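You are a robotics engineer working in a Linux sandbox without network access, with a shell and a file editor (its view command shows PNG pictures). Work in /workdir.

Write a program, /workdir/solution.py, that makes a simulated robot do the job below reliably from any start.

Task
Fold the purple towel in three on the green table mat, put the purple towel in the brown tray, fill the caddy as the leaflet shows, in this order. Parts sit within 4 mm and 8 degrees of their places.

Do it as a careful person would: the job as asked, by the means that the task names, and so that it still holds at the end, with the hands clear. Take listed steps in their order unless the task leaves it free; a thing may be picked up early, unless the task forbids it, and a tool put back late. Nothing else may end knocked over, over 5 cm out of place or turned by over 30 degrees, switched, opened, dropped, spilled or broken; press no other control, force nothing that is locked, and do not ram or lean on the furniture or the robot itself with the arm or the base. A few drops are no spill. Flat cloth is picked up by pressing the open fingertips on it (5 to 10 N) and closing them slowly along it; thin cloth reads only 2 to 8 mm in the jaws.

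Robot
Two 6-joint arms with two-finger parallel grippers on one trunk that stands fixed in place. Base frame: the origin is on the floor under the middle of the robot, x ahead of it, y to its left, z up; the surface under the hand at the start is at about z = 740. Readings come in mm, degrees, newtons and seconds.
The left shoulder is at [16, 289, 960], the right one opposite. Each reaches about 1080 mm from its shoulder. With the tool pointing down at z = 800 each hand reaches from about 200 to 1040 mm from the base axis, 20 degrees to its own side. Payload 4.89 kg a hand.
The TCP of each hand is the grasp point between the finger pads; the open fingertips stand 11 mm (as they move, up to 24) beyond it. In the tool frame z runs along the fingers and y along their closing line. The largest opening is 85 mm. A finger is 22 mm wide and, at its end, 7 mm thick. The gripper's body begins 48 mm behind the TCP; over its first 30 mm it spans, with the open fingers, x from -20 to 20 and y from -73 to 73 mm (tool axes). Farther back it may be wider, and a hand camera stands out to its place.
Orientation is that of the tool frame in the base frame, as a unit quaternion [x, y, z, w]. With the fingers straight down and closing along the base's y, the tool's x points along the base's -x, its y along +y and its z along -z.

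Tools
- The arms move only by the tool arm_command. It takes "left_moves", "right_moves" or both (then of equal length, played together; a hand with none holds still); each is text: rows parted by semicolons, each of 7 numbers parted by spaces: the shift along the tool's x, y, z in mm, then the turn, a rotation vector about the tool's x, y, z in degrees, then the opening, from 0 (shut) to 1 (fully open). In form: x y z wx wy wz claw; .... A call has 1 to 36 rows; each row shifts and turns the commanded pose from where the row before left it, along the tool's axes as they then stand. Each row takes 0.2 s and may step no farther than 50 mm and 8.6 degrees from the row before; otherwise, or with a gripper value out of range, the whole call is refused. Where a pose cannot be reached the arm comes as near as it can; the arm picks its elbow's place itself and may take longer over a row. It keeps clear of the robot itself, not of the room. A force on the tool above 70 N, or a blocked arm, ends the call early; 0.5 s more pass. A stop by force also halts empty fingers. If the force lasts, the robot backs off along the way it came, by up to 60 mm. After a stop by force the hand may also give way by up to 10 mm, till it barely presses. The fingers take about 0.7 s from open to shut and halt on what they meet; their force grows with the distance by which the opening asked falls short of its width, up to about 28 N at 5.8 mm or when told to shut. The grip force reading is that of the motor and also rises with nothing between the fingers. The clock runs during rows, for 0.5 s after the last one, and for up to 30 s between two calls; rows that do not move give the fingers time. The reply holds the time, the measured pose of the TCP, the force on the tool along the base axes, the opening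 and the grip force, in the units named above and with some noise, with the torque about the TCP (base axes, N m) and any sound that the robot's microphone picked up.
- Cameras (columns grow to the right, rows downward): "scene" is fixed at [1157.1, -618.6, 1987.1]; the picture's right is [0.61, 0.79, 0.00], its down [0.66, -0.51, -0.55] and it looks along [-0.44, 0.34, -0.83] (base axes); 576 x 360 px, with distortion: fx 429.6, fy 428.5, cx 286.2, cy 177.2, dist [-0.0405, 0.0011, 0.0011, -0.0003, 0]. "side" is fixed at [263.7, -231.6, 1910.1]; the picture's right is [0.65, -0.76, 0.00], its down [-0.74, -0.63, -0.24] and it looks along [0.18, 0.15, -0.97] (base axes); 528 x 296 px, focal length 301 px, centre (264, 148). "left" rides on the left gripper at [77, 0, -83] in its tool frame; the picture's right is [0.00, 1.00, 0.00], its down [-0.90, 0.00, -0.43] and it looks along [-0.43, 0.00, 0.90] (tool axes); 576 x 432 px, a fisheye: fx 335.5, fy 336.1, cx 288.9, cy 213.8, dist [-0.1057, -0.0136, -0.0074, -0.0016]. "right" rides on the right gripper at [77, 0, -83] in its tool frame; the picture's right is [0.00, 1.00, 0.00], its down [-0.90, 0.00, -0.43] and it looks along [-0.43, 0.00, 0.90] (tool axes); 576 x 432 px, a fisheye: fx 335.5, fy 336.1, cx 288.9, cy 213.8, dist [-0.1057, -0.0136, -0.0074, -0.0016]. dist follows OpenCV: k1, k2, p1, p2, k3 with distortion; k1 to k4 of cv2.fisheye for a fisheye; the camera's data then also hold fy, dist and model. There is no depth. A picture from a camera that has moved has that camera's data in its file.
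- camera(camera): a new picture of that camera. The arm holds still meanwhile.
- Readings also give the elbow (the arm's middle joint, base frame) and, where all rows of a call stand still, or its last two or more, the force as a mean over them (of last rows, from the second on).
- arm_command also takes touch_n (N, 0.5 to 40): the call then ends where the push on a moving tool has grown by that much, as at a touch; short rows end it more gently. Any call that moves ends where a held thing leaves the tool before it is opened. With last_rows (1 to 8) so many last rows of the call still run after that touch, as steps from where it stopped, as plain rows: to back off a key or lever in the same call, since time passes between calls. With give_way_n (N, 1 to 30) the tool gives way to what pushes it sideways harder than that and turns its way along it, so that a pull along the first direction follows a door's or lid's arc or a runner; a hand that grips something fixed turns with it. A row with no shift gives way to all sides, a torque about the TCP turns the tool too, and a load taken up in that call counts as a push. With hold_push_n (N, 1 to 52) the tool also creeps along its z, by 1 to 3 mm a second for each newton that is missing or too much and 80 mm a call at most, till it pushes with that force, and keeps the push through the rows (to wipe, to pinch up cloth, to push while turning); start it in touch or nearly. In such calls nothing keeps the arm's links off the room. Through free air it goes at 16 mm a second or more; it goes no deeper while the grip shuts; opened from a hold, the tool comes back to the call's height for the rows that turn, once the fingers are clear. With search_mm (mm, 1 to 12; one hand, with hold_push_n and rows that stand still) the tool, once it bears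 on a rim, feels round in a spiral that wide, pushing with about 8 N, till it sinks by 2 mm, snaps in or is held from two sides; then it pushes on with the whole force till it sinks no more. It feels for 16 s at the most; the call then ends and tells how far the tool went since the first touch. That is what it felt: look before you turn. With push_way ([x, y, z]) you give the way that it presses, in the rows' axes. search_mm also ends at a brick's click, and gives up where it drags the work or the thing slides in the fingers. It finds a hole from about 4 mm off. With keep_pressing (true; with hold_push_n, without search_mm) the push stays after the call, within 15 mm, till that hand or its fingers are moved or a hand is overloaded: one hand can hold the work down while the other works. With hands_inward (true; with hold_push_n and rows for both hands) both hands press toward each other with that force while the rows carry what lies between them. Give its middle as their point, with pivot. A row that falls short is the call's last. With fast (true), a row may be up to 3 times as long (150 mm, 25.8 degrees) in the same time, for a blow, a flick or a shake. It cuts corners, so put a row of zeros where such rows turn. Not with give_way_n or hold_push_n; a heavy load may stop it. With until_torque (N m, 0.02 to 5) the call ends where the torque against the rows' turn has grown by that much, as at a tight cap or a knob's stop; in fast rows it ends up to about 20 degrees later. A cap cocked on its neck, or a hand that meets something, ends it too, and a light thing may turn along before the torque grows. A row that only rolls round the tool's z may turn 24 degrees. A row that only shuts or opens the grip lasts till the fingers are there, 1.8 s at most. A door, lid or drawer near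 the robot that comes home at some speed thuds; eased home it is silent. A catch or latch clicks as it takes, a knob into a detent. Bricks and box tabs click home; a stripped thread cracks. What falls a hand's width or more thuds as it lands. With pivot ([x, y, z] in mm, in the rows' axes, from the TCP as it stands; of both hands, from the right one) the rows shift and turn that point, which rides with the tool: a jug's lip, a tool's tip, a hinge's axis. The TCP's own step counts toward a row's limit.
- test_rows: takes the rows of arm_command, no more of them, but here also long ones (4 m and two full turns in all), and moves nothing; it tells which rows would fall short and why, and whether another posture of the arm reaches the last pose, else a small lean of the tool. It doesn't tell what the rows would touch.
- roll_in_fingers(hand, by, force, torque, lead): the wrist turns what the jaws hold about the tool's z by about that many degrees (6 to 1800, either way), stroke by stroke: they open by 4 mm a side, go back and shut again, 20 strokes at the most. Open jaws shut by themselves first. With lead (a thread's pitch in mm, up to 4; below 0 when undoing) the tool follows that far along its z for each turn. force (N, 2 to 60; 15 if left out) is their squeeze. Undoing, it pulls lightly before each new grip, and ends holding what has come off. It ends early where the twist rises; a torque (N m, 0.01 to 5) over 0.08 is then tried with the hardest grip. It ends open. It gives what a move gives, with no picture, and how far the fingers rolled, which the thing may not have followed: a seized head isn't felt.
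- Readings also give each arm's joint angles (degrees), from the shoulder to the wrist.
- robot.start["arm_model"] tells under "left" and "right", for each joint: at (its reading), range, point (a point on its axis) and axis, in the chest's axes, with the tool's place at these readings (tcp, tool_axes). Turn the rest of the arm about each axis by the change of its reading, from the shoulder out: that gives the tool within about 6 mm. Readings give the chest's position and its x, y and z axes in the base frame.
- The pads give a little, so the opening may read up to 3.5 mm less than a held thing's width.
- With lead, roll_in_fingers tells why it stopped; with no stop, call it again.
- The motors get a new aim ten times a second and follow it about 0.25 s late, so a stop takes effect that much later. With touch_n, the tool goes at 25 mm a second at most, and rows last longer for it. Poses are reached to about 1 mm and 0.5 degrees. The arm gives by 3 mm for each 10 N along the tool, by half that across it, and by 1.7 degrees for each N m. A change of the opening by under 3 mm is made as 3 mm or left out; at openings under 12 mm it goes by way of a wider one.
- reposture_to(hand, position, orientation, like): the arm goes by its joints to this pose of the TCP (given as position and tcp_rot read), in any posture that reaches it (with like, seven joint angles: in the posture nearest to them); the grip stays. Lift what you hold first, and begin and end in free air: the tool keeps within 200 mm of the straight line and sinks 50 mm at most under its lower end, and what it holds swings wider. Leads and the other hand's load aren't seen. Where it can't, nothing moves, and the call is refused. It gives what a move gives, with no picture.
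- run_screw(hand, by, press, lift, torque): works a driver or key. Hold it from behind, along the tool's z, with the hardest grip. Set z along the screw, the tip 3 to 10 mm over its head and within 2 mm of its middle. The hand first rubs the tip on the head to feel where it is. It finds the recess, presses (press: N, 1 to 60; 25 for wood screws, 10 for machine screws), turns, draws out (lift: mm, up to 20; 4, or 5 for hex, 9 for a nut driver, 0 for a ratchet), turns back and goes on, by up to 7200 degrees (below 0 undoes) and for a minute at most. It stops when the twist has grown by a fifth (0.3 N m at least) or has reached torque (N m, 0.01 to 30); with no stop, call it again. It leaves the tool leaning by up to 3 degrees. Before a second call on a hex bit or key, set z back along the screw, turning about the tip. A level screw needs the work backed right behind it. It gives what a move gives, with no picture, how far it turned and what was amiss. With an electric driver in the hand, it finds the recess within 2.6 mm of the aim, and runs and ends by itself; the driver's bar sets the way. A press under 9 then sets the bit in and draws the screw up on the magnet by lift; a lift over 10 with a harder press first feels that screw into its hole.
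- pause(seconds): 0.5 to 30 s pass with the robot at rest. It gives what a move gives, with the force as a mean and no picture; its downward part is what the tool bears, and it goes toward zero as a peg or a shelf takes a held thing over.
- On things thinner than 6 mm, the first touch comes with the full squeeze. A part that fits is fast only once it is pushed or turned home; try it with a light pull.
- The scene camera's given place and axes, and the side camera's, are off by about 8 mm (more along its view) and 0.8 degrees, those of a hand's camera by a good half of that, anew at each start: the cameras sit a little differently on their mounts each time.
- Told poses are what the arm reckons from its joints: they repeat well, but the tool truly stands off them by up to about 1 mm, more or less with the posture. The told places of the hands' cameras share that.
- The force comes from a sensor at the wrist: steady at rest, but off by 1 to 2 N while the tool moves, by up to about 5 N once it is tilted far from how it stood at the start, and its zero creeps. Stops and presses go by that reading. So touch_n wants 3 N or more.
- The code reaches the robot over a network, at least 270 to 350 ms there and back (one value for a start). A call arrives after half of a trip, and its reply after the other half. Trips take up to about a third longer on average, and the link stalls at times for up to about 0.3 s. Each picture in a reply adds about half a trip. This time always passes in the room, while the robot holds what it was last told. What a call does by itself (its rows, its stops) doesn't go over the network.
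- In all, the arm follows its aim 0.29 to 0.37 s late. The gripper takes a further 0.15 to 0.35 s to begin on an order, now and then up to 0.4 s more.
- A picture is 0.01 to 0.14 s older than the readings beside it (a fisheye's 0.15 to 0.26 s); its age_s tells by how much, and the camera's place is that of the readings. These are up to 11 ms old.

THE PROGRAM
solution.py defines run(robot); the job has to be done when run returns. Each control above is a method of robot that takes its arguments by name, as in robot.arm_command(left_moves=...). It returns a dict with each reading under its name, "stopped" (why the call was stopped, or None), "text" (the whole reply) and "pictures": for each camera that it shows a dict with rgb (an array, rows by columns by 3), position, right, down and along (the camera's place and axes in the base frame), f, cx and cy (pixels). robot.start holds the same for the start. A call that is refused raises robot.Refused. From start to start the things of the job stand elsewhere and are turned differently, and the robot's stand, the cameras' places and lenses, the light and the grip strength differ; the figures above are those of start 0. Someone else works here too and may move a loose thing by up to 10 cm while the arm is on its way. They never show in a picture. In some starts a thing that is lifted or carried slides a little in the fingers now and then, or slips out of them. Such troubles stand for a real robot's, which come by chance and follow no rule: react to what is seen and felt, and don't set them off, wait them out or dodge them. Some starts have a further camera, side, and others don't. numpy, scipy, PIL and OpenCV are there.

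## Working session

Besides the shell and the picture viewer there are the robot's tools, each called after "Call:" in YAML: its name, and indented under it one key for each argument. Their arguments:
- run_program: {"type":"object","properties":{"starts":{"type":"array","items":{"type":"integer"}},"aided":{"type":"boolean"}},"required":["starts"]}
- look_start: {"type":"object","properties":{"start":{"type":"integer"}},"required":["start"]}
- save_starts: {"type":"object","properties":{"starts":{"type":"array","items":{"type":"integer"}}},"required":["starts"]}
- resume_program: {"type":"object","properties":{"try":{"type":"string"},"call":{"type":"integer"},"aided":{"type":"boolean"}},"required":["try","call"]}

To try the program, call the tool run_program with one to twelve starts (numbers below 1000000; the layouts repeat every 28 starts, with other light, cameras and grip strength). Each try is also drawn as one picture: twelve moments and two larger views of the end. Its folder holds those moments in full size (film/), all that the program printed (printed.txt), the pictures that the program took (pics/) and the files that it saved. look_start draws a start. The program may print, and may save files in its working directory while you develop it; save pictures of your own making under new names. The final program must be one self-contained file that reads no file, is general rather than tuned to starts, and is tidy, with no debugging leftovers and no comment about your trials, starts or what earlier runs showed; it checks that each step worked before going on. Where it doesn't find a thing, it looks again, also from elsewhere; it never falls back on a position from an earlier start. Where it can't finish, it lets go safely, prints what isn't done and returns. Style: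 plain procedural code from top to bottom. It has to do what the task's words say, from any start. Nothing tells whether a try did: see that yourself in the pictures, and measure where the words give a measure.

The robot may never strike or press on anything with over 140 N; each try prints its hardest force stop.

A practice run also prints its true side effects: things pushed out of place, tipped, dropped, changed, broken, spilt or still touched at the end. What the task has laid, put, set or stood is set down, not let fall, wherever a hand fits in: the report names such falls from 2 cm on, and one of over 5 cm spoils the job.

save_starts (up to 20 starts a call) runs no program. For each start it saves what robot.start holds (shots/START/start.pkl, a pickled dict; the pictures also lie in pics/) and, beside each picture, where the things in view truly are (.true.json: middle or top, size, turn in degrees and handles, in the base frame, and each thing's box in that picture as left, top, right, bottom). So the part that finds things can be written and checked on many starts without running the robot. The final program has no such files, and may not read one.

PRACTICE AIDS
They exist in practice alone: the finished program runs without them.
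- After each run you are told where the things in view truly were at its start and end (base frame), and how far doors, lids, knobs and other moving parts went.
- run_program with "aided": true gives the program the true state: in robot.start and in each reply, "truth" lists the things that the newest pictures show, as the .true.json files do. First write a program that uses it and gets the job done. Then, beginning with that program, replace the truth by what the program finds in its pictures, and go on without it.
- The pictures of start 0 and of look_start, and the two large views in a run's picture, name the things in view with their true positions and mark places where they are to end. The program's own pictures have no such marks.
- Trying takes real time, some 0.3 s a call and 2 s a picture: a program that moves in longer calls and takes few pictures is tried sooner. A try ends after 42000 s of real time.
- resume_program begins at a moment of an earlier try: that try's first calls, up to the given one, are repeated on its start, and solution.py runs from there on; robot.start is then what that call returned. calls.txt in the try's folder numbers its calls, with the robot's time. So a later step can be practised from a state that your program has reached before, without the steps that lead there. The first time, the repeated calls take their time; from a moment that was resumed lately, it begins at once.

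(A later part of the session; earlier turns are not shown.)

```bash
cd /workdir && cat src/p2_camera.py src/p3_fit.py src/p4_models.py
```

```text
# ---------------------------------------------------------------- cameras

def camera_pose(view):
    """The camera's told pose, corrected for its mount by a shift and by a turn about the fingertips."""
    mount, fingertips = state["mount"].get(view["hand"], np.zeros(6)), np.array([0, 29.0, 118.0])
    told = np.c_[view["right"], view["down"], view["along"]]
    axes = told @ turn(mount[3:])
    return view["position"] + told @ (mount[:3] + fingertips) - axes @ fingertips, axes


def project(view, points):
    position, axes = camera_pose(view)
    x, y, z = np.moveaxis((points - position) @ axes, -1, 0)
    aside, k = np.hypot(x, y).clip(1e-9), view.get("dist", np.zeros(5))
    if view.get("model") == "fisheye":
        a = np.arctan2(aside, z)
        size = a * np.polyval([*k[3::-1], 1], a.clip(0, 1.2) ** 2)
    else:
        a = aside / z.clip(1e-3)
        size = a * np.polyval([k[4], k[1], k[0], 1], a.clip(0, 1.2) ** 2)
    focal = np.array([view["f"], view.get("fy", view["f"])])
    return np.stack([x, y], -1) * (size / aside)[..., None] * focal + (view["cx"], view["cy"])


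def read(image, pixels):
    """The image's values between its pixels; not a number outside it."""
    flat = pixels.reshape(-1, 2).astype(np.float32).clip(-9, 9999)
    padded = np.resize(flat, (-(-len(flat) // 500), 500, 2))
    values = cv2.remap(image, padded, None, cv2.INTER_LINEAR, borderValue=(np.nan,) * 4)
    return values.reshape(-1, *image.shape[2:])[:len(flat)].reshape(pixels.shape[:-1] + image.shape[2:])


def sample(view, layer, points):
    return read(view[layer], project(view, points))


def silhouette(view, points):
    mask = np.zeros(view["rgb"].shape[:2], np.uint8)
    pixels = project(view, points).clip(-2000, 2000).round().astype(np.int32)
    return cv2.fillConvexPoly(mask, cv2.convexHull(pixels), 1) > 0


def ramp(values, none, full):
    return ((values - none) / (full - none)).clip(0, 1)


def colour_layers(rgb):
    """How well each pixel fits each colour. Light and shade change red - blue, but hardly red + blue."""
    logs = np.log(cv2.GaussianBlur(rgb, (0, 0), 0.7) + 8)
    red, blue, level = logs[..., 0] - logs[..., 1], logs[..., 2] - logs[..., 1], logs.max(2)
    magenta, lit = red + blue, ramp(level, 3.3, 3.8)
    neutral = ramp(abs(magenta - 0.02), 0.13, 0.07) * ramp(blue, -0.34, -0.22) * ramp(blue, 0.22, 0.14)
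    pink = (ramp(magenta, 0.08, 0.18) * ramp(blue, 0.12, 0.08) * ramp(red - blue, 0.0, 0.06)
            * ramp(blue + 0.35 * red, -0.03, 0.04) * ramp(level, 3.7, 4.1))
    glare = ramp(logs.min(2), 5.33, 5.43) * ramp(blue, -0.04, -0.02) * ramp(red - blue, -0.04, -0.02)
    return {"purple": ramp(magenta, 0.13, 0.23) * ramp(blue, 0.06, 0.11) * ramp(red, -0.02, 0.06) * lit,
            "pink": np.maximum(pink, glare * ramp(cv2.blur(pink, (21, 21)), 0.02, 0.08)),
            "brown": ramp(magenta, 0.08, 0.18) * ramp(blue, 0.06, 0.0),
            "blue": ramp(blue - red, 0.15, 0.4) * ramp(red, 0.0, -0.1) * ramp(magenta, -0.3, -0.15) * lit,
            "green": ramp(magenta, -0.3, -0.6) * ramp(red, -0.05, -0.18) * lit,
            "orange": ramp(blue + 0.6 * red, -0.22, -0.42) * ramp(red, 0.08, 0.2) * lit,
            "wood": ramp(blue, -0.12, -0.2) * ramp(blue + 0.6 * red, -0.42, -0.3) * ramp(red, 0, 0.06)
            * ramp(magenta, 0.14, 0.06) * lit,
            "mat": ramp(magenta, -0.1, -0.18) * ramp(magenta, -0.55, -0.4) * ramp(red, 0.06, 0.0) * ramp(level, 5.57, 5.54),
            "white": neutral * ramp(level, 4.4, 4.9),
            "grey": neutral * ramp(level, 5.4, 5.1),
            "level": level, "bluish": blue - red, "greenish": -magenta, "yellowish": -blue}


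def make_view(picture, hand=None, blank=True):
    """A picture with its colour layers, blanked where the lens or the gripper hides the scene."""
    view = dict(picture, hand=hand, rgb=picture["rgb"].astype(np.float32))
    rows, columns = np.indices(view["rgb"].shape[:2])
    hidden = np.zeros(rows.shape, bool)
    if hand and blank:
        for box in [*gripper_boxes(width(hand))[:6], np.array([(-20, -22, -70), (20, 22, -48)])]:
            hidden |= silhouette(view, placed(measured(hand), grid(*(box + [[-1], [1]]).T)))
        hidden |= np.hypot(columns - view["cx"], rows - view["cy"]) > 0.88 * view["f"]
    view.update(colour_layers(view["rgb"]))
    for layer in ("rgb", *colour_layers(view["rgb"][:1])):
        view[layer][hidden] = np.nan
    return view
# ---------------------------------------------------------------- fitting a thing's outlines to pictures

def outline(view, pose, corners, solid):
    """Visible points along the outline of a convex piece, and the outward directions in the picture."""
    pixels = project(view, placed(pose, corners))
    hull = cv2.convexHull(pixels.astype(np.float32), returnPoints=False)[:, 0]
    loop = np.r_[hull, hull[0]]
    run = np.r_[0, np.cumsum(np.linalg.norm(np.diff(corners[loop], axis=0), axis=1))]
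    steps = np.arange(1.2, run[-1] - 1, 2.5) + np.array([[0], [-1], [1]])
    points, behind, ahead = np.stack([np.interp(steps, run, axis) for axis in corners[loop].T], -1)
    along = unit(project(view, placed(pose, ahead)) - project(view, placed(pose, behind)))
    nearer = points + 3 * unit(placed(inverse(pose), camera_pose(view)[0]) - points)
    visible = (nearer @ solid[:, :3].T + solid[:, 3]).max(1) > -0.45
    return points[visible], (along[:, ::-1] * (1, -1))[visible]


def find_edges(view, pose, model, reach):
    """For each outline point, the fitting edge in the picture within reach (mm), and how clear it is."""
    found = []
    span = reach * view["f"] / np.linalg.norm(pose[0] - view["position"])
    offsets = np.arange(-int(2 * span) - 8, int(2 * span) + 9) / 2
    for corners, layer, contrast in model["pieces"]:
        points, outward = outline(view, pose, corners, model["solid"])
        pixels = project(view, placed(pose, points))
        lines = pixels[:, None] + offsets[:, None] * outward[:, None]
        rgb, cue = read(view["rgb"], lines), read(view[layer], lines)
        slope = np.linalg.norm(rgb[:, 7:-3] - rgb[:, 3:-7], axis=-1)
        sharp = slope / (rgb[:, 10:] + rgb[:, :-10] + 40).mean(-1)
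        fits = ramp((cue[:, :-10] - cue[:, 10:]) / contrast, 0, 1) if contrast else 0.7
        before, here, after = slope[:, :-2], slope[:, 1:-1], slope[:, 2:]
        clarity = np.nan_to_num((fits * sharp / (sharp + 0.06))[:, 1:-1]) * (here >= before) * (here > after)
        best = np.arange(len(points)), (clarity * np.exp(-0.5 * (offsets[6:-6] / (span + 1)) ** 2)).argmax(1)
        shift = offsets[6:-6] + np.nan_to_num(0.25 * (after - before) / (2 * here - before - after).clip(1e-3))
        found.append(np.c_[points, pixels + shift[best][:, None] * outward, outward, clarity[best],
                           np.isfinite(here[:, here.shape[1] // 2])])
    return np.vstack(found)


def fit(views, model, pose, freedom, reaches=(7, 4, 2, 1.2), tune_mount=False):
    """Refine a pose till the model's outlines lie on the pictures' edges.

    freedom is a 6 x n matrix of the shifts and turns to be expected. With tune_mount the camera's mount is
    corrected too, so that the views agree. Returns the pose and the share of the outline that was found.
    """
    hand, count = views[0]["hand"], freedom.shape[1]
    values = np.zeros(count + 6 * tune_mount)
    first_mount = state["mount"][hand]

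    def apply(values):
        if tune_mount:
            state["mount"][hand] = first_mount + values[count:] * (0.1, 0.1, 0.1, 0.15, 0.15, 0.15)
        change = freedom @ values[:count]
        return pose[0] + change[:3], turn(change[3:]) @ pose[1]

    def misses(values):
        moved = apply(values)
        return np.concatenate([((project(view, placed(moved, e[:, :3])) - e[:, 3:5]) * e[:, 5:7]).sum(1)
                               for view, e in zip(views, edges)])

    for reach in reaches:
        edges = [find_edges(view, apply(values), model, reach) for view in views]
        clarity, seen = np.vstack(edges)[:, 7:].T
        miss = misses(values)
        slopes = np.array([misses(values + 0.01 * step) - miss for step in np.eye(len(values))]).T / 0.01
        change = np.zeros(len(values))
        for scale in np.geomspace(2 * reach, 0.4 + 0.15 * reach, 8):
            weighted = slopes.T * clarity ** 2 / (1 + ((miss + slopes @ change) / scale) ** 2) ** 1.5
            change = -np.linalg.solve(weighted @ slopes + np.eye(len(values)), weighted @ miss + values)
        values = values + change
    found = (abs(misses(values)) < 1.3) & (clarity > 0.25)
    return apply(values), found.sum() / max(seen.sum(), 0.25 * len(seen))
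# ---------------------------------------------------------------- what the things look like
# A model has its origin under its middle. Its pieces are convex outlines, each with the layer that is higher
# inside than outside. A pattern is a resting pose with probes: a layer, the contrast expected between two
# sets of points, and those sets.

LEVEL_POSE = (np.zeros(3), np.eye(3))


def rounded(length, breadth, radius, z):
    arc = circle(radius, z, 16) @ turn(11.25 * UP)
    return arc + np.sign(arc) * (length / 2 - radius, breadth / 2 - radius, 0)


def faces(length, breadth, *heights):
    return grid(*(np.linspace(-size / 2, size / 2, int(size / 6) + 2) for size in (length, breadth)), heights)


def side_probes(layer, contrast, length, breadth, z, inset, outset):
    along, probes = np.linspace(-0.38, 0.38, 7), []
    for sign in (1, -1):
        probes += [(layer, contrast, *(grid([sign * (length / 2 + d)], along * breadth, [z]) for d in (-inset, outset))),
                   (layer, contrast, *(grid(along * length, [sign * (breadth / 2 + d)], [z]) for d in (-inset, outset)))]
    return probes


def make_model(body, pieces, patterns, yaws, proof, round_body=False):
    solid = ConvexHull(np.vstack([piece[0] for piece in pieces])).equations if round_body else np.eye(1, 4, 3)
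    return {"body": body, "pieces": pieces, "patterns": patterns, "yaws": yaws, "solid": solid, "proof": proof}


def bottle_model(colour):
    def tube(*rims):
        return np.vstack([circle(*rim) for rim in rims])

    pieces = [(tube((11.6, 0), (13, 1), (13, 25.5)), TINTS[colour], 0.16),
              (tube((13, 44), (13, 54), (9, 59.5)), TINTS[colour], 0.16), (tube((9, 59.5), (9, 71.5)), "level", 0)]
    standing = [(colour, 0.5, circle(10, z, 8), circle(22, z, 8)) for z in (14, 54)]
    standing.append((colour, 0.4, circle(12, 54, 8), circle(3, 71, 4)))
    lying = [(colour, 0.6, grid(band, [-6, 6], [15]), grid(beside, aside, [15])) for band, beside, aside in
             (([-30, -18], [-30, -18], [-19, 19]), ([16], [16], [-19, 19]), ([-18, 16], [0], [-6, 6]),
              ([16], [32], [0]), ([-30], [-44], [0]))]
    body = tube(*[(13, z, 12) for z in range(0, 57, 7)], (9, 64, 12), (9, 72, 12))
    return make_model(body, pieces, [(LEVEL_POSE, standing), ((np.array([-36, 0, 13.0]), turn([0, 90, 0])), lying)],
                      range(0, 360, 15), 0.55, round_body=True)


def caddy_model():
    rings = [(RINGS[colour], TINTS[colour]) for colour in RINGS]
    pieces = [(circle(19) + ring, tint, 0.12) for ring, tint in rings]
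    pieces.append((grid([-43, 43], [-53, 3], [13]), "level", 0))
    probes = [(tint, 0.16, circle(17, 0, 12) + ring, circle(22.5, 0, 12) + ring) for ring, tint in rings]
    body = np.vstack([faces(140, 116, 13), faces(140, 48, 22) + (0, 34, 0)])
    return make_model(body, pieces, [(LEVEL_POSE, probes)], range(0, 360, 4), 0.5)


def drainer_model():
    gaps = np.arange(-2, 3) * 14.4
    pieces = [(grid([x - 2.2, x + 2.2], [-26, 26], [16]), "level", -0.25) for x in gaps]
    pieces.append((grid([-41, 41], [-26, 26], [16]), "level", 0))
    probes = [("level", 0.45, grid([x + side * 7.2], [-21, -8, 8, 21], [16]), grid([x], [-21, -8, 8, 21], [16]))
              for x in gaps for side in (1, -1)]
    return make_model(faces(82, 52, 0, 16), pieces, [(LEVEL_POSE, probes)], range(0, 180, 6), 0.6)


def soap_model():
    shell = np.vstack([rounded(56 - 2 * inset, 36 - 2 * inset, 5 - inset, z)
                       for inset, rise in ((4.5, 0), (1.5, 1.5), (0, 5)) for z in (rise, 19 - rise)])
    probes = side_probes("pink", 0.6, 56, 36, 13, 4, 6)
    return make_model(faces(56, 36, 0, 19), [(shell, "pink", 0.3)], [(LEVEL_POSE, probes)], range(0, 180, 10), 0.55)


def holder_model(colour, length, breadth, height):
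    shell = np.vstack([rounded(length, breadth, 16, height), rounded(length - 8, breadth - 8, 16, 0)])
    probes = side_probes(colour, 0.6, length, breadth, height / 2, 8, height / 2)
    return make_model(faces(length, breadth, height), [(shell, colour, 0.3)], [(LEVEL_POSE, probes)],
                      range(0, 180, 3), 0.4)


def board_model():
    probes = side_probes("yellowish", -0.16, 299, 169, 8, 6, 4)
    return make_model(faces(310, 180, 8), [(rounded(299, 169, 1, 8), "yellowish", -0.1)], [(LEVEL_POSE, probes)],
                      range(0, 180, 2), 0.4)


RECESS, SOCKET_DEPTH = np.array([0.0, -25.0, 8.5]), 13.0
RINGS = {"blue": np.array([45.0, 34, 22]), "green": np.array([0.0, 34, 22]), "orange": np.array([-45.0, 34, 22])}
TINTS = {"blue": "bluish", "green": "greenish", "orange": "yellowish"}
MODELS = {"caddy": caddy_model(), "drainer": drainer_model(), "soap": soap_model(),
          **{colour: bottle_model(colour) for colour in RINGS},
          "tray": holder_model("brown", 375, 235, 28), "box": holder_model("mat", 200, 140, 70), "board": board_model()}


# ---------------------------------------------------------------- finding things in pictures

def match(views, probes, yaws, centre, reach):
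    """The few places and yaws within reach of a centre where the probes fit the views best."""
    cell = 2.0
    margin = int(max(np.linalg.norm(points[:, :2], axis=1).max() for probe in probes for points in probe[2:]) / cell) + 2
    xs, ys = (np.arange(-int(r / cell) - margin, int(r / cell) + margin + 1) * cell for r in reach)
    plane = centre + np.dstack([*np.meshgrid(xs, ys, indexing="ij"), np.zeros((len(xs), len(ys)))])
    nx, ny = len(xs) - 2 * margin, len(ys) - 2 * margin
    scores = np.zeros((len(yaws), nx, ny), np.float32)
    for view in views:
        wanted = {(probe[0], points[0, 2]) for probe in probes for points in probe[2:]}
        maps = {(layer, z): sample(view, layer, plane + z * UP) for layer, z in wanted}
        for score, yaw in zip(scores, yaws):
            R, product = turn(yaw * UP), 1
            for layer, contrast, *sets in probes:
                high, low = (sum(maps[layer, points[0, 2]][i:i + nx, j:j + ny]
                                 for i, j, _ in (points @ R.T / cell + margin).round().astype(int)) / len(points)
                             for points in sets)
                product = product * cv2.patchNaNs((high - low) / contrast, 0.16).clip(0.08, 1.3)
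            fitness = product ** (1 / len(probes))
            score += 0.3 * fitness + 0.7 * cv2.dilate(fitness, np.ones((3, 3)))
    best, places = scores.max(0), []
    for _ in range(4):
        i, j = np.unravel_index(best.argmax(), best.shape)
        if best[i, j] > max(0.2 * len(views), 0.6 * scores.max()):
            pose = plane[i + margin, j + margin], turn(yaws[scores[:, i, j].argmax()] * UP)
            places.append((pose, best[i, j] / scores.max()))
        best[max(i - 4, 0):i + 5, max(j - 4, 0):j + 5] = 0
    return places


def detect(views, name, centre, reach, guess=None):
    """The pose of a thing that lies within reach of a centre, or None."""
    model, loose = MODELS[name], name in PARTS + ("caddy",)
    freedom = np.diag([6, 6, 5, 6, 6, 8] if loose else [9, 9, 0.1, 0.1, 0.1, 3])
    starts = [(compose(place, rest), score) for rest, probes in model["patterns"]
              for place, score in match(views, probes, model["yaws"], at_height(centre, TABLE + 6 * loose), reach)]
    fits = [(*fit(views, model, pose, freedom, (14, 7, 4, 2, 1.2)[loose:]), score)
            for pose, score in starts + [(guess, 0.95)] * bool(guess)]
    log("   detect", name, [(round(float(f[1]), 2), round(float(f[2]), 2)) for f in fits])  #DEV
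    state["last"] = fits  #DEV
    pose, share, _ = max(fits, key=lambda result: result[1] + 0.3 * result[2], default=(None, 0, 0))
    if pose:
        pose = pose[0] + max(0, TABLE - placed(pose, model["body"])[:, 2].min()) * UP, pose[1]
    log_found(name, pose if share > model["proof"] else None)  #DEV
    return pose if share > model["proof"] else None


def calibrate(hand, picture):
    """Correct the told place of a hand's camera by where it sees its own open fingertips."""
    view, (p, R), half = make_view(picture, hand, blank=False), measured(hand), width(hand) / 2
    profile = [(11, -2), (11, 9.4), (10, 10.4), (-10, 10.4), (-11, 9.4), (-11, -15)]
    pads = [np.array([(x, side * y, z) for x, z in profile for y in (half, half + 6.5)]) for side in (1, -1)]
    model = {"pieces": [(pad, "level", -0.4) for pad in pads], "solid": np.array([[-0.5, 0, 0.86, 6.6]])}
    points, outward = map(np.vstack, zip(*(outline(view, (p, R), pad, model["solid"]) for pad in pads)))
    axes = camera_pose(view)[1]
    shifts = grid(range(-12, 13), range(-12, 13), range(-20, 21, 2)) @ axes.T
    pixels = project(view, placed((p, R), points) + shifts[:, None])
    contrast = read(view["level"], pixels + 3 * outward) - read(view["level"], pixels - 3 * outward)
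    shift = shifts[contrast.clip(-0.5, 0.8).mean(1).argmax()]
    (seen, _), share = fit([view], model, (p + shift, R), np.eye(6, 3) * 3, (1.5, 0.8, 0.5))
    if share > state["mount proof"][hand]:
        state["mount proof"][hand] = share
        state["mount"][hand] = state["mount"][hand] + np.r_[(p - seen) @ axes, 0, 0, 0]
    log("calibrate", hand, share, state["mount"][hand])  #DEV
```

```bash
cd /workdir && cat src/p5_look.py src/p8_run.py src/dev.py
```

```text
# ---------------------------------------------------------------- looking

def picture(hand):
    reply = state["robot"].camera(camera=hand)
    if width(hand) > 84 and state["mount proof"][hand] < 0.79:
        calibrate(hand, reply["pictures"][hand])
    log_view(reply)  #DEV
    return make_view(reply["pictures"][hand], hand)


def look(hand, target, distance, yaw, tilt):
    """Picture a target from about this distance, yaw and tilt. Returns a list of that view, or an empty one."""
    changes = sorted(itertools.product(range(-90, 91, 15), range(-40, 41, 10)), key=lambda c: abs(c[0]) + 2 * abs(c[1]))
    for yaw_change, tilt_change in changes:
        R = down(yaw + yaw_change, tilt + tilt_change)
        sight = R @ unit(np.array([-0.22, 0, 1]))
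        p = target - distance * sight - R @ (77, 0, -83)
        goal = {hand: (p + sight * max(0, CLEAR - p[2]) / sight[2], R, 85.0)}
        if -46 < tilt + tilt_change < 36 and arm_room({**state["aim"], **goal}) > 5 and plan_travel(goal, CLEAR):
            travel(goal)
            return [picture(hand)]
    return []


def middle(name):
    return placed(state["things"][name], MODELS[name]["body"].mean(0))


def note(name, pose):
    """Remember where a thing was found, if it was."""
    if pose:
        state["things"][name] = pose
    return bool(pose)


def track(views, name, reach=130):
    """Find a thing again, about where it was last seen."""
    return bool(views) and note(name, detect(views, name, middle(name), (reach, reach), state["things"][name]))


def overview(centre):
    make_way("left")
    return [view for shift, yaw, tilt in (((0, 20, 0), -90, -12), ((-50, 0, 0), 0, -20), ((0, -20, 0), 80, -8))
            for view in look("left", centre + shift, 400, yaw, tilt)]


def search(name, centre):
    """Look for a thing about a place, then farther and farther from it, with either hand."""
    for shift in ((0, 0, 0), (-60, -250, 0), (-60, 200, 0), (0, -500, 0), (0, 450, 0)):
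        target = at_height(centre, TABLE) + shift
        hand = min(HANDS, key=lambda h: abs(target[1] + 100 - state["base"][h][1]))
        make_way(hand)
        views = []
        for yaw in (-70, 70, 0):
            views += look(hand, target, 400, yaw, -28)
            if len(views) > (name in PARTS) and note(name, detect(views, name, target, (300, 260))):
                return
    require(False, f"the {TITLES.get(name, name)} was not found")


def caddy_views():
    make_way("left")
    yaws = sorted((-80, 40), key=lambda yaw: abs(yaw - heading(-aim("left")[1][:, 0])))
    return [view for yaw in yaws for view in look("left", middle("caddy"), 240, yaw, 5)]


def survey(centre):
    """Find the caddy, true up the left camera on its rings, and find the parts and what stands near them."""
    views = overview(centre)
    if not any(note("caddy", detect([view], "caddy", centre, (300, 260))) for view in views):
        search("caddy", centre)
    close = caddy_views()
    state["mount proof"]["left"] = 1.0
    note("caddy", fit(close + views, MODELS["caddy"], state["things"]["caddy"], np.eye(6) * 8, tune_mount=True)[0])
    log("mount", state["mount"]["left"].round(2).tolist()); log_found("caddy", state["things"]["caddy"])  #DEV
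    for name in PARTS + ("board",):
        note(name, detect(views, name, centre, (300, 260)))
    if "board" not in state["things"]:
        search("board", centre)
    beyond = at_height(middle("board"), TABLE) + (60, 190, 0)
    views = look("left", beyond, 400, -90, -12)
    note("box", views and detect(views, "box", beyond, (220, 90)))
    for name in PARTS:
        if name not in state["things"]:
            note(name, views and detect(views, name, beyond, (300, 160)))
# ---------------------------------------------------------------- the job

def begin(robot):
    start = robot.start
    start = dev_start(robot)  #DEV
    chest, axes = np.array(start["chest position"]), np.array(start["chest axes"])
    state.clear()
    state.update(robot=robot, reply=start, things={}, home=set(), failed={name: [] for name in PARTS})
    state["base"] = {hand: chest + np.array(start["arm_model"][hand]["point"][0]) @ axes for hand in HANDS}
    state["aim"] = {hand: (*measured(hand), min(width(hand), 85.0)) for hand in HANDS}
    state["table end"] = -np.inf
    state["held"] = dict.fromkeys(HANDS)
    state["mount"] = {hand: np.zeros(6) for hand in HANDS}
    state["mount proof"] = dict.fromkeys(HANDS, 0.5)


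def run(robot):
    begin(robot)
    steps = {"fold the towel": fold_towel, "put it in the tray": towel_to_tray, "fill the caddy": fill_caddy}
    try:
        for title in list(steps):
            steps[title]()
            del steps[title]
        print("Done: the towel lies folded in the tray and the caddy is filled.")
    except (RuntimeError, robot.Refused) as trouble:
        print(f"Stopped because {trouble}. Not done: {', '.join(steps)}.")
        log("STOPPED", trouble)  #DEV
        for hand in HANDS:
            if state["held"][hand]:
                let_go(hand)
    rest_both()
    final_report()  #DEV
def log(*a):
    with np.printoptions(precision=1, suppress=True, linewidth=250):
        with open('log.txt', 'a') as f: print(*[round(float(v), 2) if isinstance(v, (float, np.floating)) else v for v in a], file=f)
def log_move(pieces, options, why):
    r = state['reply']
    extra = [l[:150] for l in r['text'].split('\n') if not l.startswith(('left_', 'right_', 'chest', 'time', 'left joints', 'right joints', 'stopped', 'stops so', 'hardest'))]
    log('   t=%.1f' % r['time_s'], *[x for h in pieces for x in (h[0], measured(h)[0], 'e', measured(h)[0] - aim(h)[0], 'F', np.array(r[h + '_wrist_force']), 'w', r[h + '_width'])], options or '', (why or '')[:90], extra or '')
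def dev_start(robot):
    s = robot.start
    if 'left_position' not in s or 'arm_model' not in s:
        s = {**s, **robot.pause(seconds=0.5), 'pictures': s['pictures'], 'arm_model': {'left': {'point': [[60, 420, 0]]}, 'right': {'point': [[60, -420, 0]]}}}
    return s
TRUTH = {}
SHOTS = []
def log_view(reply, view=None, tag=''):
    import pickle
    for t in reply.get('truth', []): TRUTH[t['name']] = t
    SHOTS.append(1)
    pic = dict(next(iter(reply['pictures'].values())))
    pic['png'] = cv2.imencode('.png', pic.pop('rgb')[..., ::-1])[1]
    h = next(iter(reply['pictures']))
    pickle.dump(dict(pic=pic, cam=h, truth=dict(TRUTH), tag=tag, opening=width(h) if h in HANDS else 0, tool=measured(h) if h in HANDS else None, mount=state['mount'].get(h), things=dict(state['things'])), open('v%03d.pkl' % len(SHOTS), 'wb'))
    log('   view', len(SHOTS), h, tag)
NAMES = dict(caddy='white soap caddy', drainer='slatted drainer', soap='pink soap', orange='small orange bottle', green='small green bottle', blue='small blue bottle', board='caddy board', tray='brown tray', box='green linen box')
MID = dict(caddy=11, drainer=8, soap=9.5, orange=36, green=36, blue=36, board=4, tray=14, box=35)
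def log_found(name, pose, tag='found'):
    t = TRUTH.get(NAMES[name])
    if pose is None: return log('   NOT FOUND', name, t and t['centre'])
    c = placed(pose, MID[name] * UP); tilt = angle_between(pose[1][:, 2], UP)
    log('   ' + tag, name, c, 'tilt', tilt, 'yaw', heading(pose[1][:, 0]), *(['ERR', c - t['centre'], 'dtilt', tilt - t['tilt'], 'dyaw', 0 if name in RINGS else (heading(pose[1][:, 0]) - t['yaw'] + 45) % 90 - 45] if t else []))
def final_report():
    if NAMES['caddy'] in TRUTH:
        c = TRUTH[NAMES['caddy']]
        for n in PARTS:
            t = TRUTH[NAMES[n]]; log('FINAL', n, (np.array(t['centre']) - c['centre']) @ turn(c['yaw'] * UP), 'tilt', t['tilt'], c['tilt'], 'yaw', (t['yaw'] - c['yaw'] + 90) % 180 - 90)
def log_towel(seen=True):
    t = TRUTH.get('purple towel')
    if seen:
        f, size = towel_frame(); log('TOWEL seen', f[0][:2], 'yaw', heading(f[1][:, 0]), size, 'fill', len(cloth()) * 4 / size.prod())
    if t: log('TOWEL true', np.array(t['own_corners']).astype(int).tolist(), 'hull', np.array(t['corners'])[:, :2].astype(int).tolist(), t['top_z'], t['lies_open'])
def swing_over(ways, step): return move(ways, step)
def truth_survey(centre):
    for t in state['robot'].start['truth']: TRUTH.setdefault(t['name'], t)
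    for n, N in NAMES.items():
        if N in TRUTH and n != 'tray':
            t = TRUTH[N]; state['things'][n] = (np.array(t['centre']) - MID[n] * UP, turn((t['yaw'] + 90 * (n in ('board', 'box'))) * UP))
def dev_rng():
    return state.setdefault('rng', np.random.default_rng(int(state['robot'].start['pictures']['scene']['position'][0] * 1000) % 100000))
```

```bash
cd /workdir && cat src/p6_parts.py
```

```text
# ---------------------------------------------------------------- room round the gripper

def bodies(*left_out):
    return np.vstack([placed(pose, MODELS[name]["body"]) for name, pose in state["things"].items()
                      if name not in left_out])


def hand_gap(pose, opening, points):
    """The least distance from the gripper to any of these points."""
    boxes = gripper_boxes(opening)
    near = placed(inverse(pose), points[np.linalg.norm(points - pose[0], axis=1) < 190])
    outside = np.maximum(boxes[:, :1] - near, near - boxes[:, 1:])
    return (np.linalg.norm(outside.clip(0), axis=2) + outside.max(2).clip(None, 0)).min(initial=99)


def gripper_points(pose, opening):
    return placed(pose, np.vstack([grid(*(np.linspace(low, high, int((high - low) / 10) + 2) for low, high in box.T))
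                                   for box in gripper_boxes(opening)]))


def height_above_table(pose, opening):
    return pose[0][2] + (gripper_boxes(opening) * pose[1][2]).min(1).sum(1).min() - TABLE


def backed(pose, distance):
    return pose[0] - distance * pose[1][:, 2], pose[1]


def hover(pose):
    """The pose from which the hand comes straight in."""
    return backed(pose, max(70, (CLEAR - pose[0][2]) / -pose[1][2, 2]))


def cheapest(options, hands, name, passed=()):
    """Of options (cost, tool pose, width, opening, ...) the best one with room for arm and gripper, and its hand."""
    everything, loose = bodies(name), bodies(name, "board", *passed)
    best, least = (None, None), np.inf
    for option in sorted(options, key=lambda option: option[0]):
        cost, pose, closed, opening = option[:4]
        if cost >= least:
            break
        for hand in hands:
            room = min(arm_room({hand: p, other(hand): rest_pose(other(hand))}) for p in (pose, hover(pose)))
            if room < 0 or height_above_table(pose, closed) < 1 or hand_gap(pose, closed, everything) < 0.5:
                continue
            gap = min(hand_gap(backed(pose, distance), opening, loose) for distance in (0, 35, 70))
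            total = cost + 60 * (hand != hands[0]) + 3 * max(0, 14 - gap) + 0.5 * max(0, 20 - room)
            if gap > 2 and total < least:
                best, least = (hand, option), total
    return best


# ---------------------------------------------------------------- picking up

def stands(pose):
    return pose[1][2, 2] > 0.7


def grasps(name):
    """Ways to take a part as it lies: (cost, tool pose, width between the pads, opening)."""
    pose = state["things"][name]
    across, axis = pose[1][:, 1], pose[1][:, 2]
    leans = {0: 0, 12: 15, -12: 15, 25: 40, -25: 40}
    if name not in RINGS:
        sides = [(across, 52)] if name == "drainer" else [(across, 36), (pose[1][:, 0], 56)]
        holds = [(placed(pose, (9 if name == "drainer" else 6) * UP), axis, sign * y, closed, leans)
                 for y, closed in sides for sign in (1, -1)]
    elif stands(pose):
        holds = [(placed(pose, 30 * UP), axis, turn(yaw * axis) @ across, 26, leans) for yaw in range(0, 360, 15)]
    else:
        y = unit(np.cross(UP, axis))
        up = np.cross(axis, y)
        leans = {50: 0, 42: 10, 25: 160, 0: 150, -25: 160}
        holds = [(placed(pose, 32 * UP) - depth * up, up, sign * y, 26,
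                  {sign * lean: cost + 5 * (8 - depth) for lean, cost in leans.items()})
                 for sign in (1, -1) for depth in (8, 4)]
    options = []
    for tips, up, y, closed, leans in holds:
        for lean, cost in leans.items():
            z = turn(lean * y) @ -up
            R = np.c_[np.cross(y, z), y, z]
            p = tips + 11 * abs(np.sin(np.radians(lean))) * up - tip_reach(closed) * z
            cost += 0.08 * abs(heading(-R[:, 0]) + 20) + 0.3 * closed
            cost += 80 * sum(angle_between(y, tried) < 25 for place, tried in state["failed"][name]
                             if np.linalg.norm(place - middle(name)) < 10)
            options += [(cost + extra, (p, R), closed, closed + spare) for spare, extra in ((22, 0), (10, 15))]
    return options


def reach_in(name, hand, pose, opening):
    """Come along the fingers to a grasp, if the part still lies there. True if they got round it untouched."""
    part = state["things"][name]
    depth = tip_reach(opening) - placed(inverse(pose), placed(part, MODELS[name]["body"]))[:, 2].min()
    if travel({hand: (*hover(pose), opening)}) or move({hand: [to(*backed(pose, depth + 22)), to(rows=1)]}, 16):
        return False
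    seen, share = fit([picture(hand)], MODELS[name], part, np.eye(6, 2) * 2, (5, 2.5, 1.2))
    log("   last look", share, seen[0] - part[0])  #DEV
    if share < 0.3 or np.linalg.norm(seen[0] - part[0]) > 4:
        return False
    touched = move({hand: [to(*backed(pose, 8)), to(*pose, rows=4)]}, 5, touch_n=5)
    return not touched or (pose[0] - measured(hand)[0]) @ pose[1][:, 2] < 3


def withdraw(hand, opening):
    """Open the fingers that far and draw them straight out."""
    pose = aim(hand)[:2]
    move({hand: [to(opening=opening), to(rows=2), to(*backed(pose, 12), rows=3), to(*hover(pose))]}, 25)


def squared_grip(name, grip):
    """A part's pose in the tool frame once the pads have centred and squared it."""
    p, R = grip
    centre = MODELS[name]["body"].mean(0)
    if name in RINGS:
        R = turn(swing(R[:, 2], unit(R[:, 2] * (1, 0, 1)))) @ R
    else:
        side = R[:, abs(R[1]).argmax()]
        R = turn(swing(side, np.array([0, np.sign(side[1]), 0]))) @ R
    return placed(grip, centre) * (1, 0, 1) - R @ centre, R


def pick(name):
    """Take a part. Returns the hand, the part's pose in its tool frame and its width there; or None."""
    hand, option = cheapest(grasps(name), HANDS, name)
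    if not hand:
        return None
    log("PICK", name, hand, option[0], option[1][1][:, 2], heading(-option[1][1][:, 0]), option[2:])  #DEV
    make_way(hand)
    yaw = heading(np.cross(option[1][1][:, 1], UP))
    views = look(hand, middle(name), 200, yaw, -30) + look(hand, middle(name), 190, yaw, 8)
    expected = middle(name)
    if not track(views, name):
        search(name, expected)
        return None
    hand, option = cheapest(grasps(name), [hand], name)
    if not hand or np.linalg.norm(middle(name) - expected) > 25:
        return None
    _, pose, closed, opening = option
    around = reach_in(name, hand, pose, opening)
    if around:
        move({hand: [to(opening=closed + 4, rows=2), to(opening=closed - 9, rows=4), to(rows=3)]})
    if not around or not closed - 5 < width(hand) < closed + 2:
        log("GRASP FAILED", around, width(hand))  #DEV
        state["failed"][name].append((middle(name), pose[1][:, 1]))
        withdraw(hand, opening)
        return None
    state["held"][hand] = name
    return hand, squared_grip(name, compose(inverse(measured(hand)), state["things"][name])), closed


# ---------------------------------------------------------------- putting down

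def homes(name):
    """The poses that the leaflet gives a part, with their costs."""
    caddy = state["things"]["caddy"]
    if name in RINGS:
        return [(0, compose(caddy, (RINGS[name] - SOCKET_DEPTH * UP, turn(yaw * UP)))) for yaw in range(0, 360, 15)]
    return [(0, compose(caddy, (RECESS + 16 * (name == "soap") * UP, turn(yaw * UP)))) for yaw in (0, 180)]


def in_the_way(points):
    return state["lanes"].query(points)[0].min() < 10


def free_spots(name):
    """Roomy places to park a part, on the board or on the table beside it, with their costs."""
    board, pose, body = state["things"]["board"], state["things"][name], MODELS[name]["body"]
    neighbours, radius = cKDTree(bodies(name, "board")[:, :2]), np.linalg.norm(body[:, :2], axis=1).max()
    spots = []
    for spot in grid(range(-130, 131, 13), range(-156, 157, 13), [0]):
        inside = min(155 - abs(spot[0]), 90 - abs(spot[1]))
        p = placed(board, spot + 8 * UP * (inside > 0))
        room = neighbours.query(p[:2])[0] - radius
        flat = inside > 6 + 0.7 * radius or (inside < -8 - radius and p[1] > board[0][1])
        reached = min(arm_room({"left": (p + 45 * UP, down(yaw))}) for yaw in (-90, 0)) > 10
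        if flat and room > 14 and reached and not in_the_way(np.vstack([p + circle(radius + 4, z) for z in (0, body[:, 2].max())])):
            spots.append((max(0, 45 - room) + 0.03 * np.linalg.norm(p - pose[0]) + 12 * (inside < 0), p))
    lying = MODELS[name]["patterns"][-1][0]
    return [(cost + extra, compose((p, turn(yaw * UP)), rest)) for cost, p in sorted(spots, key=lambda s: s[0])[:40]
            for extra, rest in [(0, LEVEL_POSE)] + [(150, as_it_lies(pose, lying))] * (not stands(pose))
            for yaw in range(0, 360, 30)]


def as_it_lies(pose, lying):
    """A lying bottle's resting pose, rolled about its axis as it is now."""
    R = turn(-heading(pose[1][:, 2]) * UP) @ pose[1]
    return lying[0], turn(swing(R[:, 2], lying[1][:, 2])) @ R


def choose_place(name, hand, grip, closed, targets, passed=()):
    """The best of these poses for a held part, and the opening to let it go with."""
    options = []
    for cost, target in targets:
        pose = compose(target, inverse(grip))
        lean = angle_between(pose[1][:, 2], -UP)
        cost += 0.2 * lean + 0.05 * np.linalg.norm(turn_vector(aim(hand)[1].T @ pose[1]))
        if lean < 53:
            options.append((cost, pose, closed, closed + 10, target))
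    option = cheapest(options, [hand], name, passed)[1]
    return option and option[4]


def carry(name, hand, grip, goal):
    """Bring a held part to a pose, no higher than it takes to pass over the others. True if it's still held."""
    goals, others, held = {hand: (*goal, aim(hand)[2])}, bodies(name), placed(grip, MODELS[name]["body"])
    tree, squeezed = cKDTree(others), width(hand)
    for floor in np.arange(aim(hand)[0][2] + 25, CLEAR + 60, 10):
        routes = plan_travel(goals, floor)
        if routes and all(tree.query(placed(pose, held))[0].min() > 16 and hand_gap(pose, squeezed, others) > 10
                          and placed(pose, held)[:, 2].min() > TABLE + 22 for pose in routes[hand][1:]):
            break
    return not travel(goals, floor) and width(hand) > squeezed - 3


def without_part(view, name, pose):
    """A view with the held part blanked out."""
    hidden = silhouette(view, placed(pose, MODELS[name]["body"]))
    return dict(view, rgb=np.where(hidden[..., None], np.float32(np.nan), view["rgb"]))


def recheck(name, hand, grip, target, at_home):
    """Look at the part in the fingers and at the caddy under it. Returns grip and target, or None if amiss."""
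    view, tool = picture(hand), measured(hand)
    x, y, z = tool[1].T
    pose = compose(tool, grip)
    lever = np.radians(np.cross(y, pose[0] - tool[0] - 12 * z))
    freedom = np.c_[np.r_[x, 0, 0, 0], np.r_[0.3 * y, 0, 0, 0], np.r_[2 * z, 0, 0, 0], np.r_[2 * lever, 2 * y]]
    seen, share = fit([view], MODELS[name], pose, freedom, (6, 3, 1.5, 0.8))
    log("   in hand", share, (seen[0] - pose[0]) @ tool[1], turn_vector(seen[1] @ pose[1].T) @ tool[1]); log_found(name, pose, "felt"); log_found(name, seen, "seen")  #DEV
    if share > 0.4 and np.linalg.norm(seen[0] - pose[0]) > 1.2:
        grip = compose(inverse(tool), seen)
    if at_home:
        caddy = state["things"]["caddy"]
        found, share = fit([without_part(view, name, seen)], MODELS["caddy"], caddy,
                           np.diag([2, 2, 0.1, 0.1, 0.1, 1]), (4, 2, 1))
        log("   caddy under it", share, found[0] - caddy[0]); log_found("caddy", found)  #DEV
        if share < 0.35:
            return None
        state["things"]["caddy"], target = found, compose(found, compose(inverse(caddy), target))
    return grip, target


def set_down(name, hand, grip, closed, target, at_home):
    """Lower the held part till it bears on its place, feeling for the seat if it lands on a rim, and let go."""
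    pose = compose(target, inverse(grip))
    normal = state["things"]["caddy"][1][:, 2] if at_home else UP
    rim = at_home * (SOCKET_DEPTH if name in RINGS else 4.5 * (name == "drainer"))
    move({hand: [to(pose[0] + (rim + 7) * normal, pose[1], rows=2), to(rows=2)]}, 14)
    touched = move({hand: [to(pose[0] - (3 if at_home else 9) * normal)]}, 2, touch_n=4)
    high = (measured(hand)[0] - pose[0]) @ normal
    log("   set down", bool(touched), high)  #DEV
    if touched and rim and high > 0.6 * rim:
        move({hand: [to(rows=3)]}, hold_push_n=6, search_mm=4, push_way=list(-normal @ pose[1]))
        log("   searched", (measured(hand)[0] - pose[0]))  #DEV
    state["things"][name] = compose(measured(hand), grip)
    move({hand: [to(measured(hand)[0] + 0.2 * normal)]})
    withdraw(hand, closed + (3.5 if at_home and name == "drainer" else 10))
    state["held"][hand] = None


def shift_part(name, to_home):
    """One attempt to bring a part home or to a free spot. True if it was set down in the caddy.

    A lying bottle is first stood on a free spot.
    """
    hold = pick(name)
    if not hold:
        return False
    hand, grip, closed = hold
    target = to_home and stands(state["things"][name]) and choose_place(name, *hold, homes(name), ("caddy", "drainer"))
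    for at_home in (True, False)[not target:]:
        target = target if at_home else choose_place(name, *hold, free_spots(name)) or state["things"][name]
        pose = compose(target, inverse(grip))
        log("PLACE", name, at_home, target[0], pose[1][:, 2], heading(-pose[1][:, 0]))  #DEV
        if not carry(name, hand, grip, (pose[0] + 28 * UP, pose[1])):
            break
        checked = recheck(name, hand, grip, target, at_home)
        if checked:
            set_down(name, hand, checked[0], closed, checked[1], at_home)
            return at_home
    log("CARRY FAILED")  #DEV
    state["things"][name] = compose(measured(hand), grip)
    let_go(hand)
    return False


def let_go(hand):
    """Set down whatever the hand holds, open it and raise it."""
    if state["held"][hand] and width(hand) > aim(hand)[2] + 2:
        move({hand: [to(at_height(aim(hand)[0], TABLE + 20))]}, 4, touch_n=5)
    withdraw(hand, min(85, width(hand) + 16))
    state["held"][hand] = None


def first_to_move(name):
    """A part itself if it can be taken as it lies, or else the nearest loose part that can."""
    loose = [part for part in PARTS if part in state["things"] and (part == name or part not in state["home"])]
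    loose.sort(key=lambda part: np.linalg.norm(middle(part) - middle(name)))
    part = next((part for part in loose if cheapest(grasps(part), HANDS, part)[0]), None)
    require(part, f"no hand gets round the {TITLES.get(name, name)}")
    return part


def clear(lanes):
    """Park the parts that lie at these points, the tall ones first."""
    state["lanes"] = cKDTree(lanes)
    for _ in range(12):
        names = [name for name in reversed(PARTS) if name in state["things"]
                 and in_the_way(placed(state["things"][name], MODELS[name]["body"]))]
        log("CLEAR", names)  #DEV
        if not names:
            return
        shift_part(first_to_move(max(names, key=lambda name: middle(name)[2])), False)
    require(False, "the parts that are in the way could not be put aside")


# ---------------------------------------------------------------- filling the caddy

def is_home(views, name):
    """Whether these views show a part where the leaflet has it."""
    model, home = MODELS[name], homes(name)[0][1]
    above_rim = dict(model, pieces=model["pieces"][name in RINGS:])
    freedom = np.diag([3, 3, 3, 0.5, 0.5, 0.1] if name in RINGS else [3, 3, 3, 4, 4, 5])
    seen, share = fit(views, above_rim, home, freedom, (5, 3, 1.5))
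    p, R = compose(inverse(home), seen)
    log("   home?", name, share, p, turn_vector(R)); log_found(name, seen, "seated")  #DEV
    sits = share > 0.5 and np.hypot(p[0], p[1]) < 3 and abs(p[2]) < 3 and np.linalg.norm(turn_vector(R)) < 5
    return sits and note(name, seen)


def fill_caddy():
    """Put in one part after the other, and after each see which of them sit in their places."""
    if not track(caddy_views(), "caddy"):
        search("caddy", middle("caddy"))
    clear(gripper_points(compose(state["things"]["caddy"], (RECESS + 30 * UP, down())), 62))
    tried = set()
    for _ in range(16):
        name = next(name for name in PARTS if name not in state["home"])
        if name not in state["things"]:
            search(name, middle("board"))
        part = first_to_move(name)
        if shift_part(part, part == name):
            tried.add(part)
            views = caddy_views()
            if not track(views, "caddy"):
                search("caddy", middle("caddy"))
                views = caddy_views()
            state["home"] = {part for part in tried if is_home(views, part)}
            if "soap" in state["home"]:
                state["home"].add("drainer")  # hidden under the soap, which it holds at its height
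            if len(state["home"]) == len(PARTS):
                return
    require(False, f"the {TITLES.get(name, name)} does not sit in its place")
```

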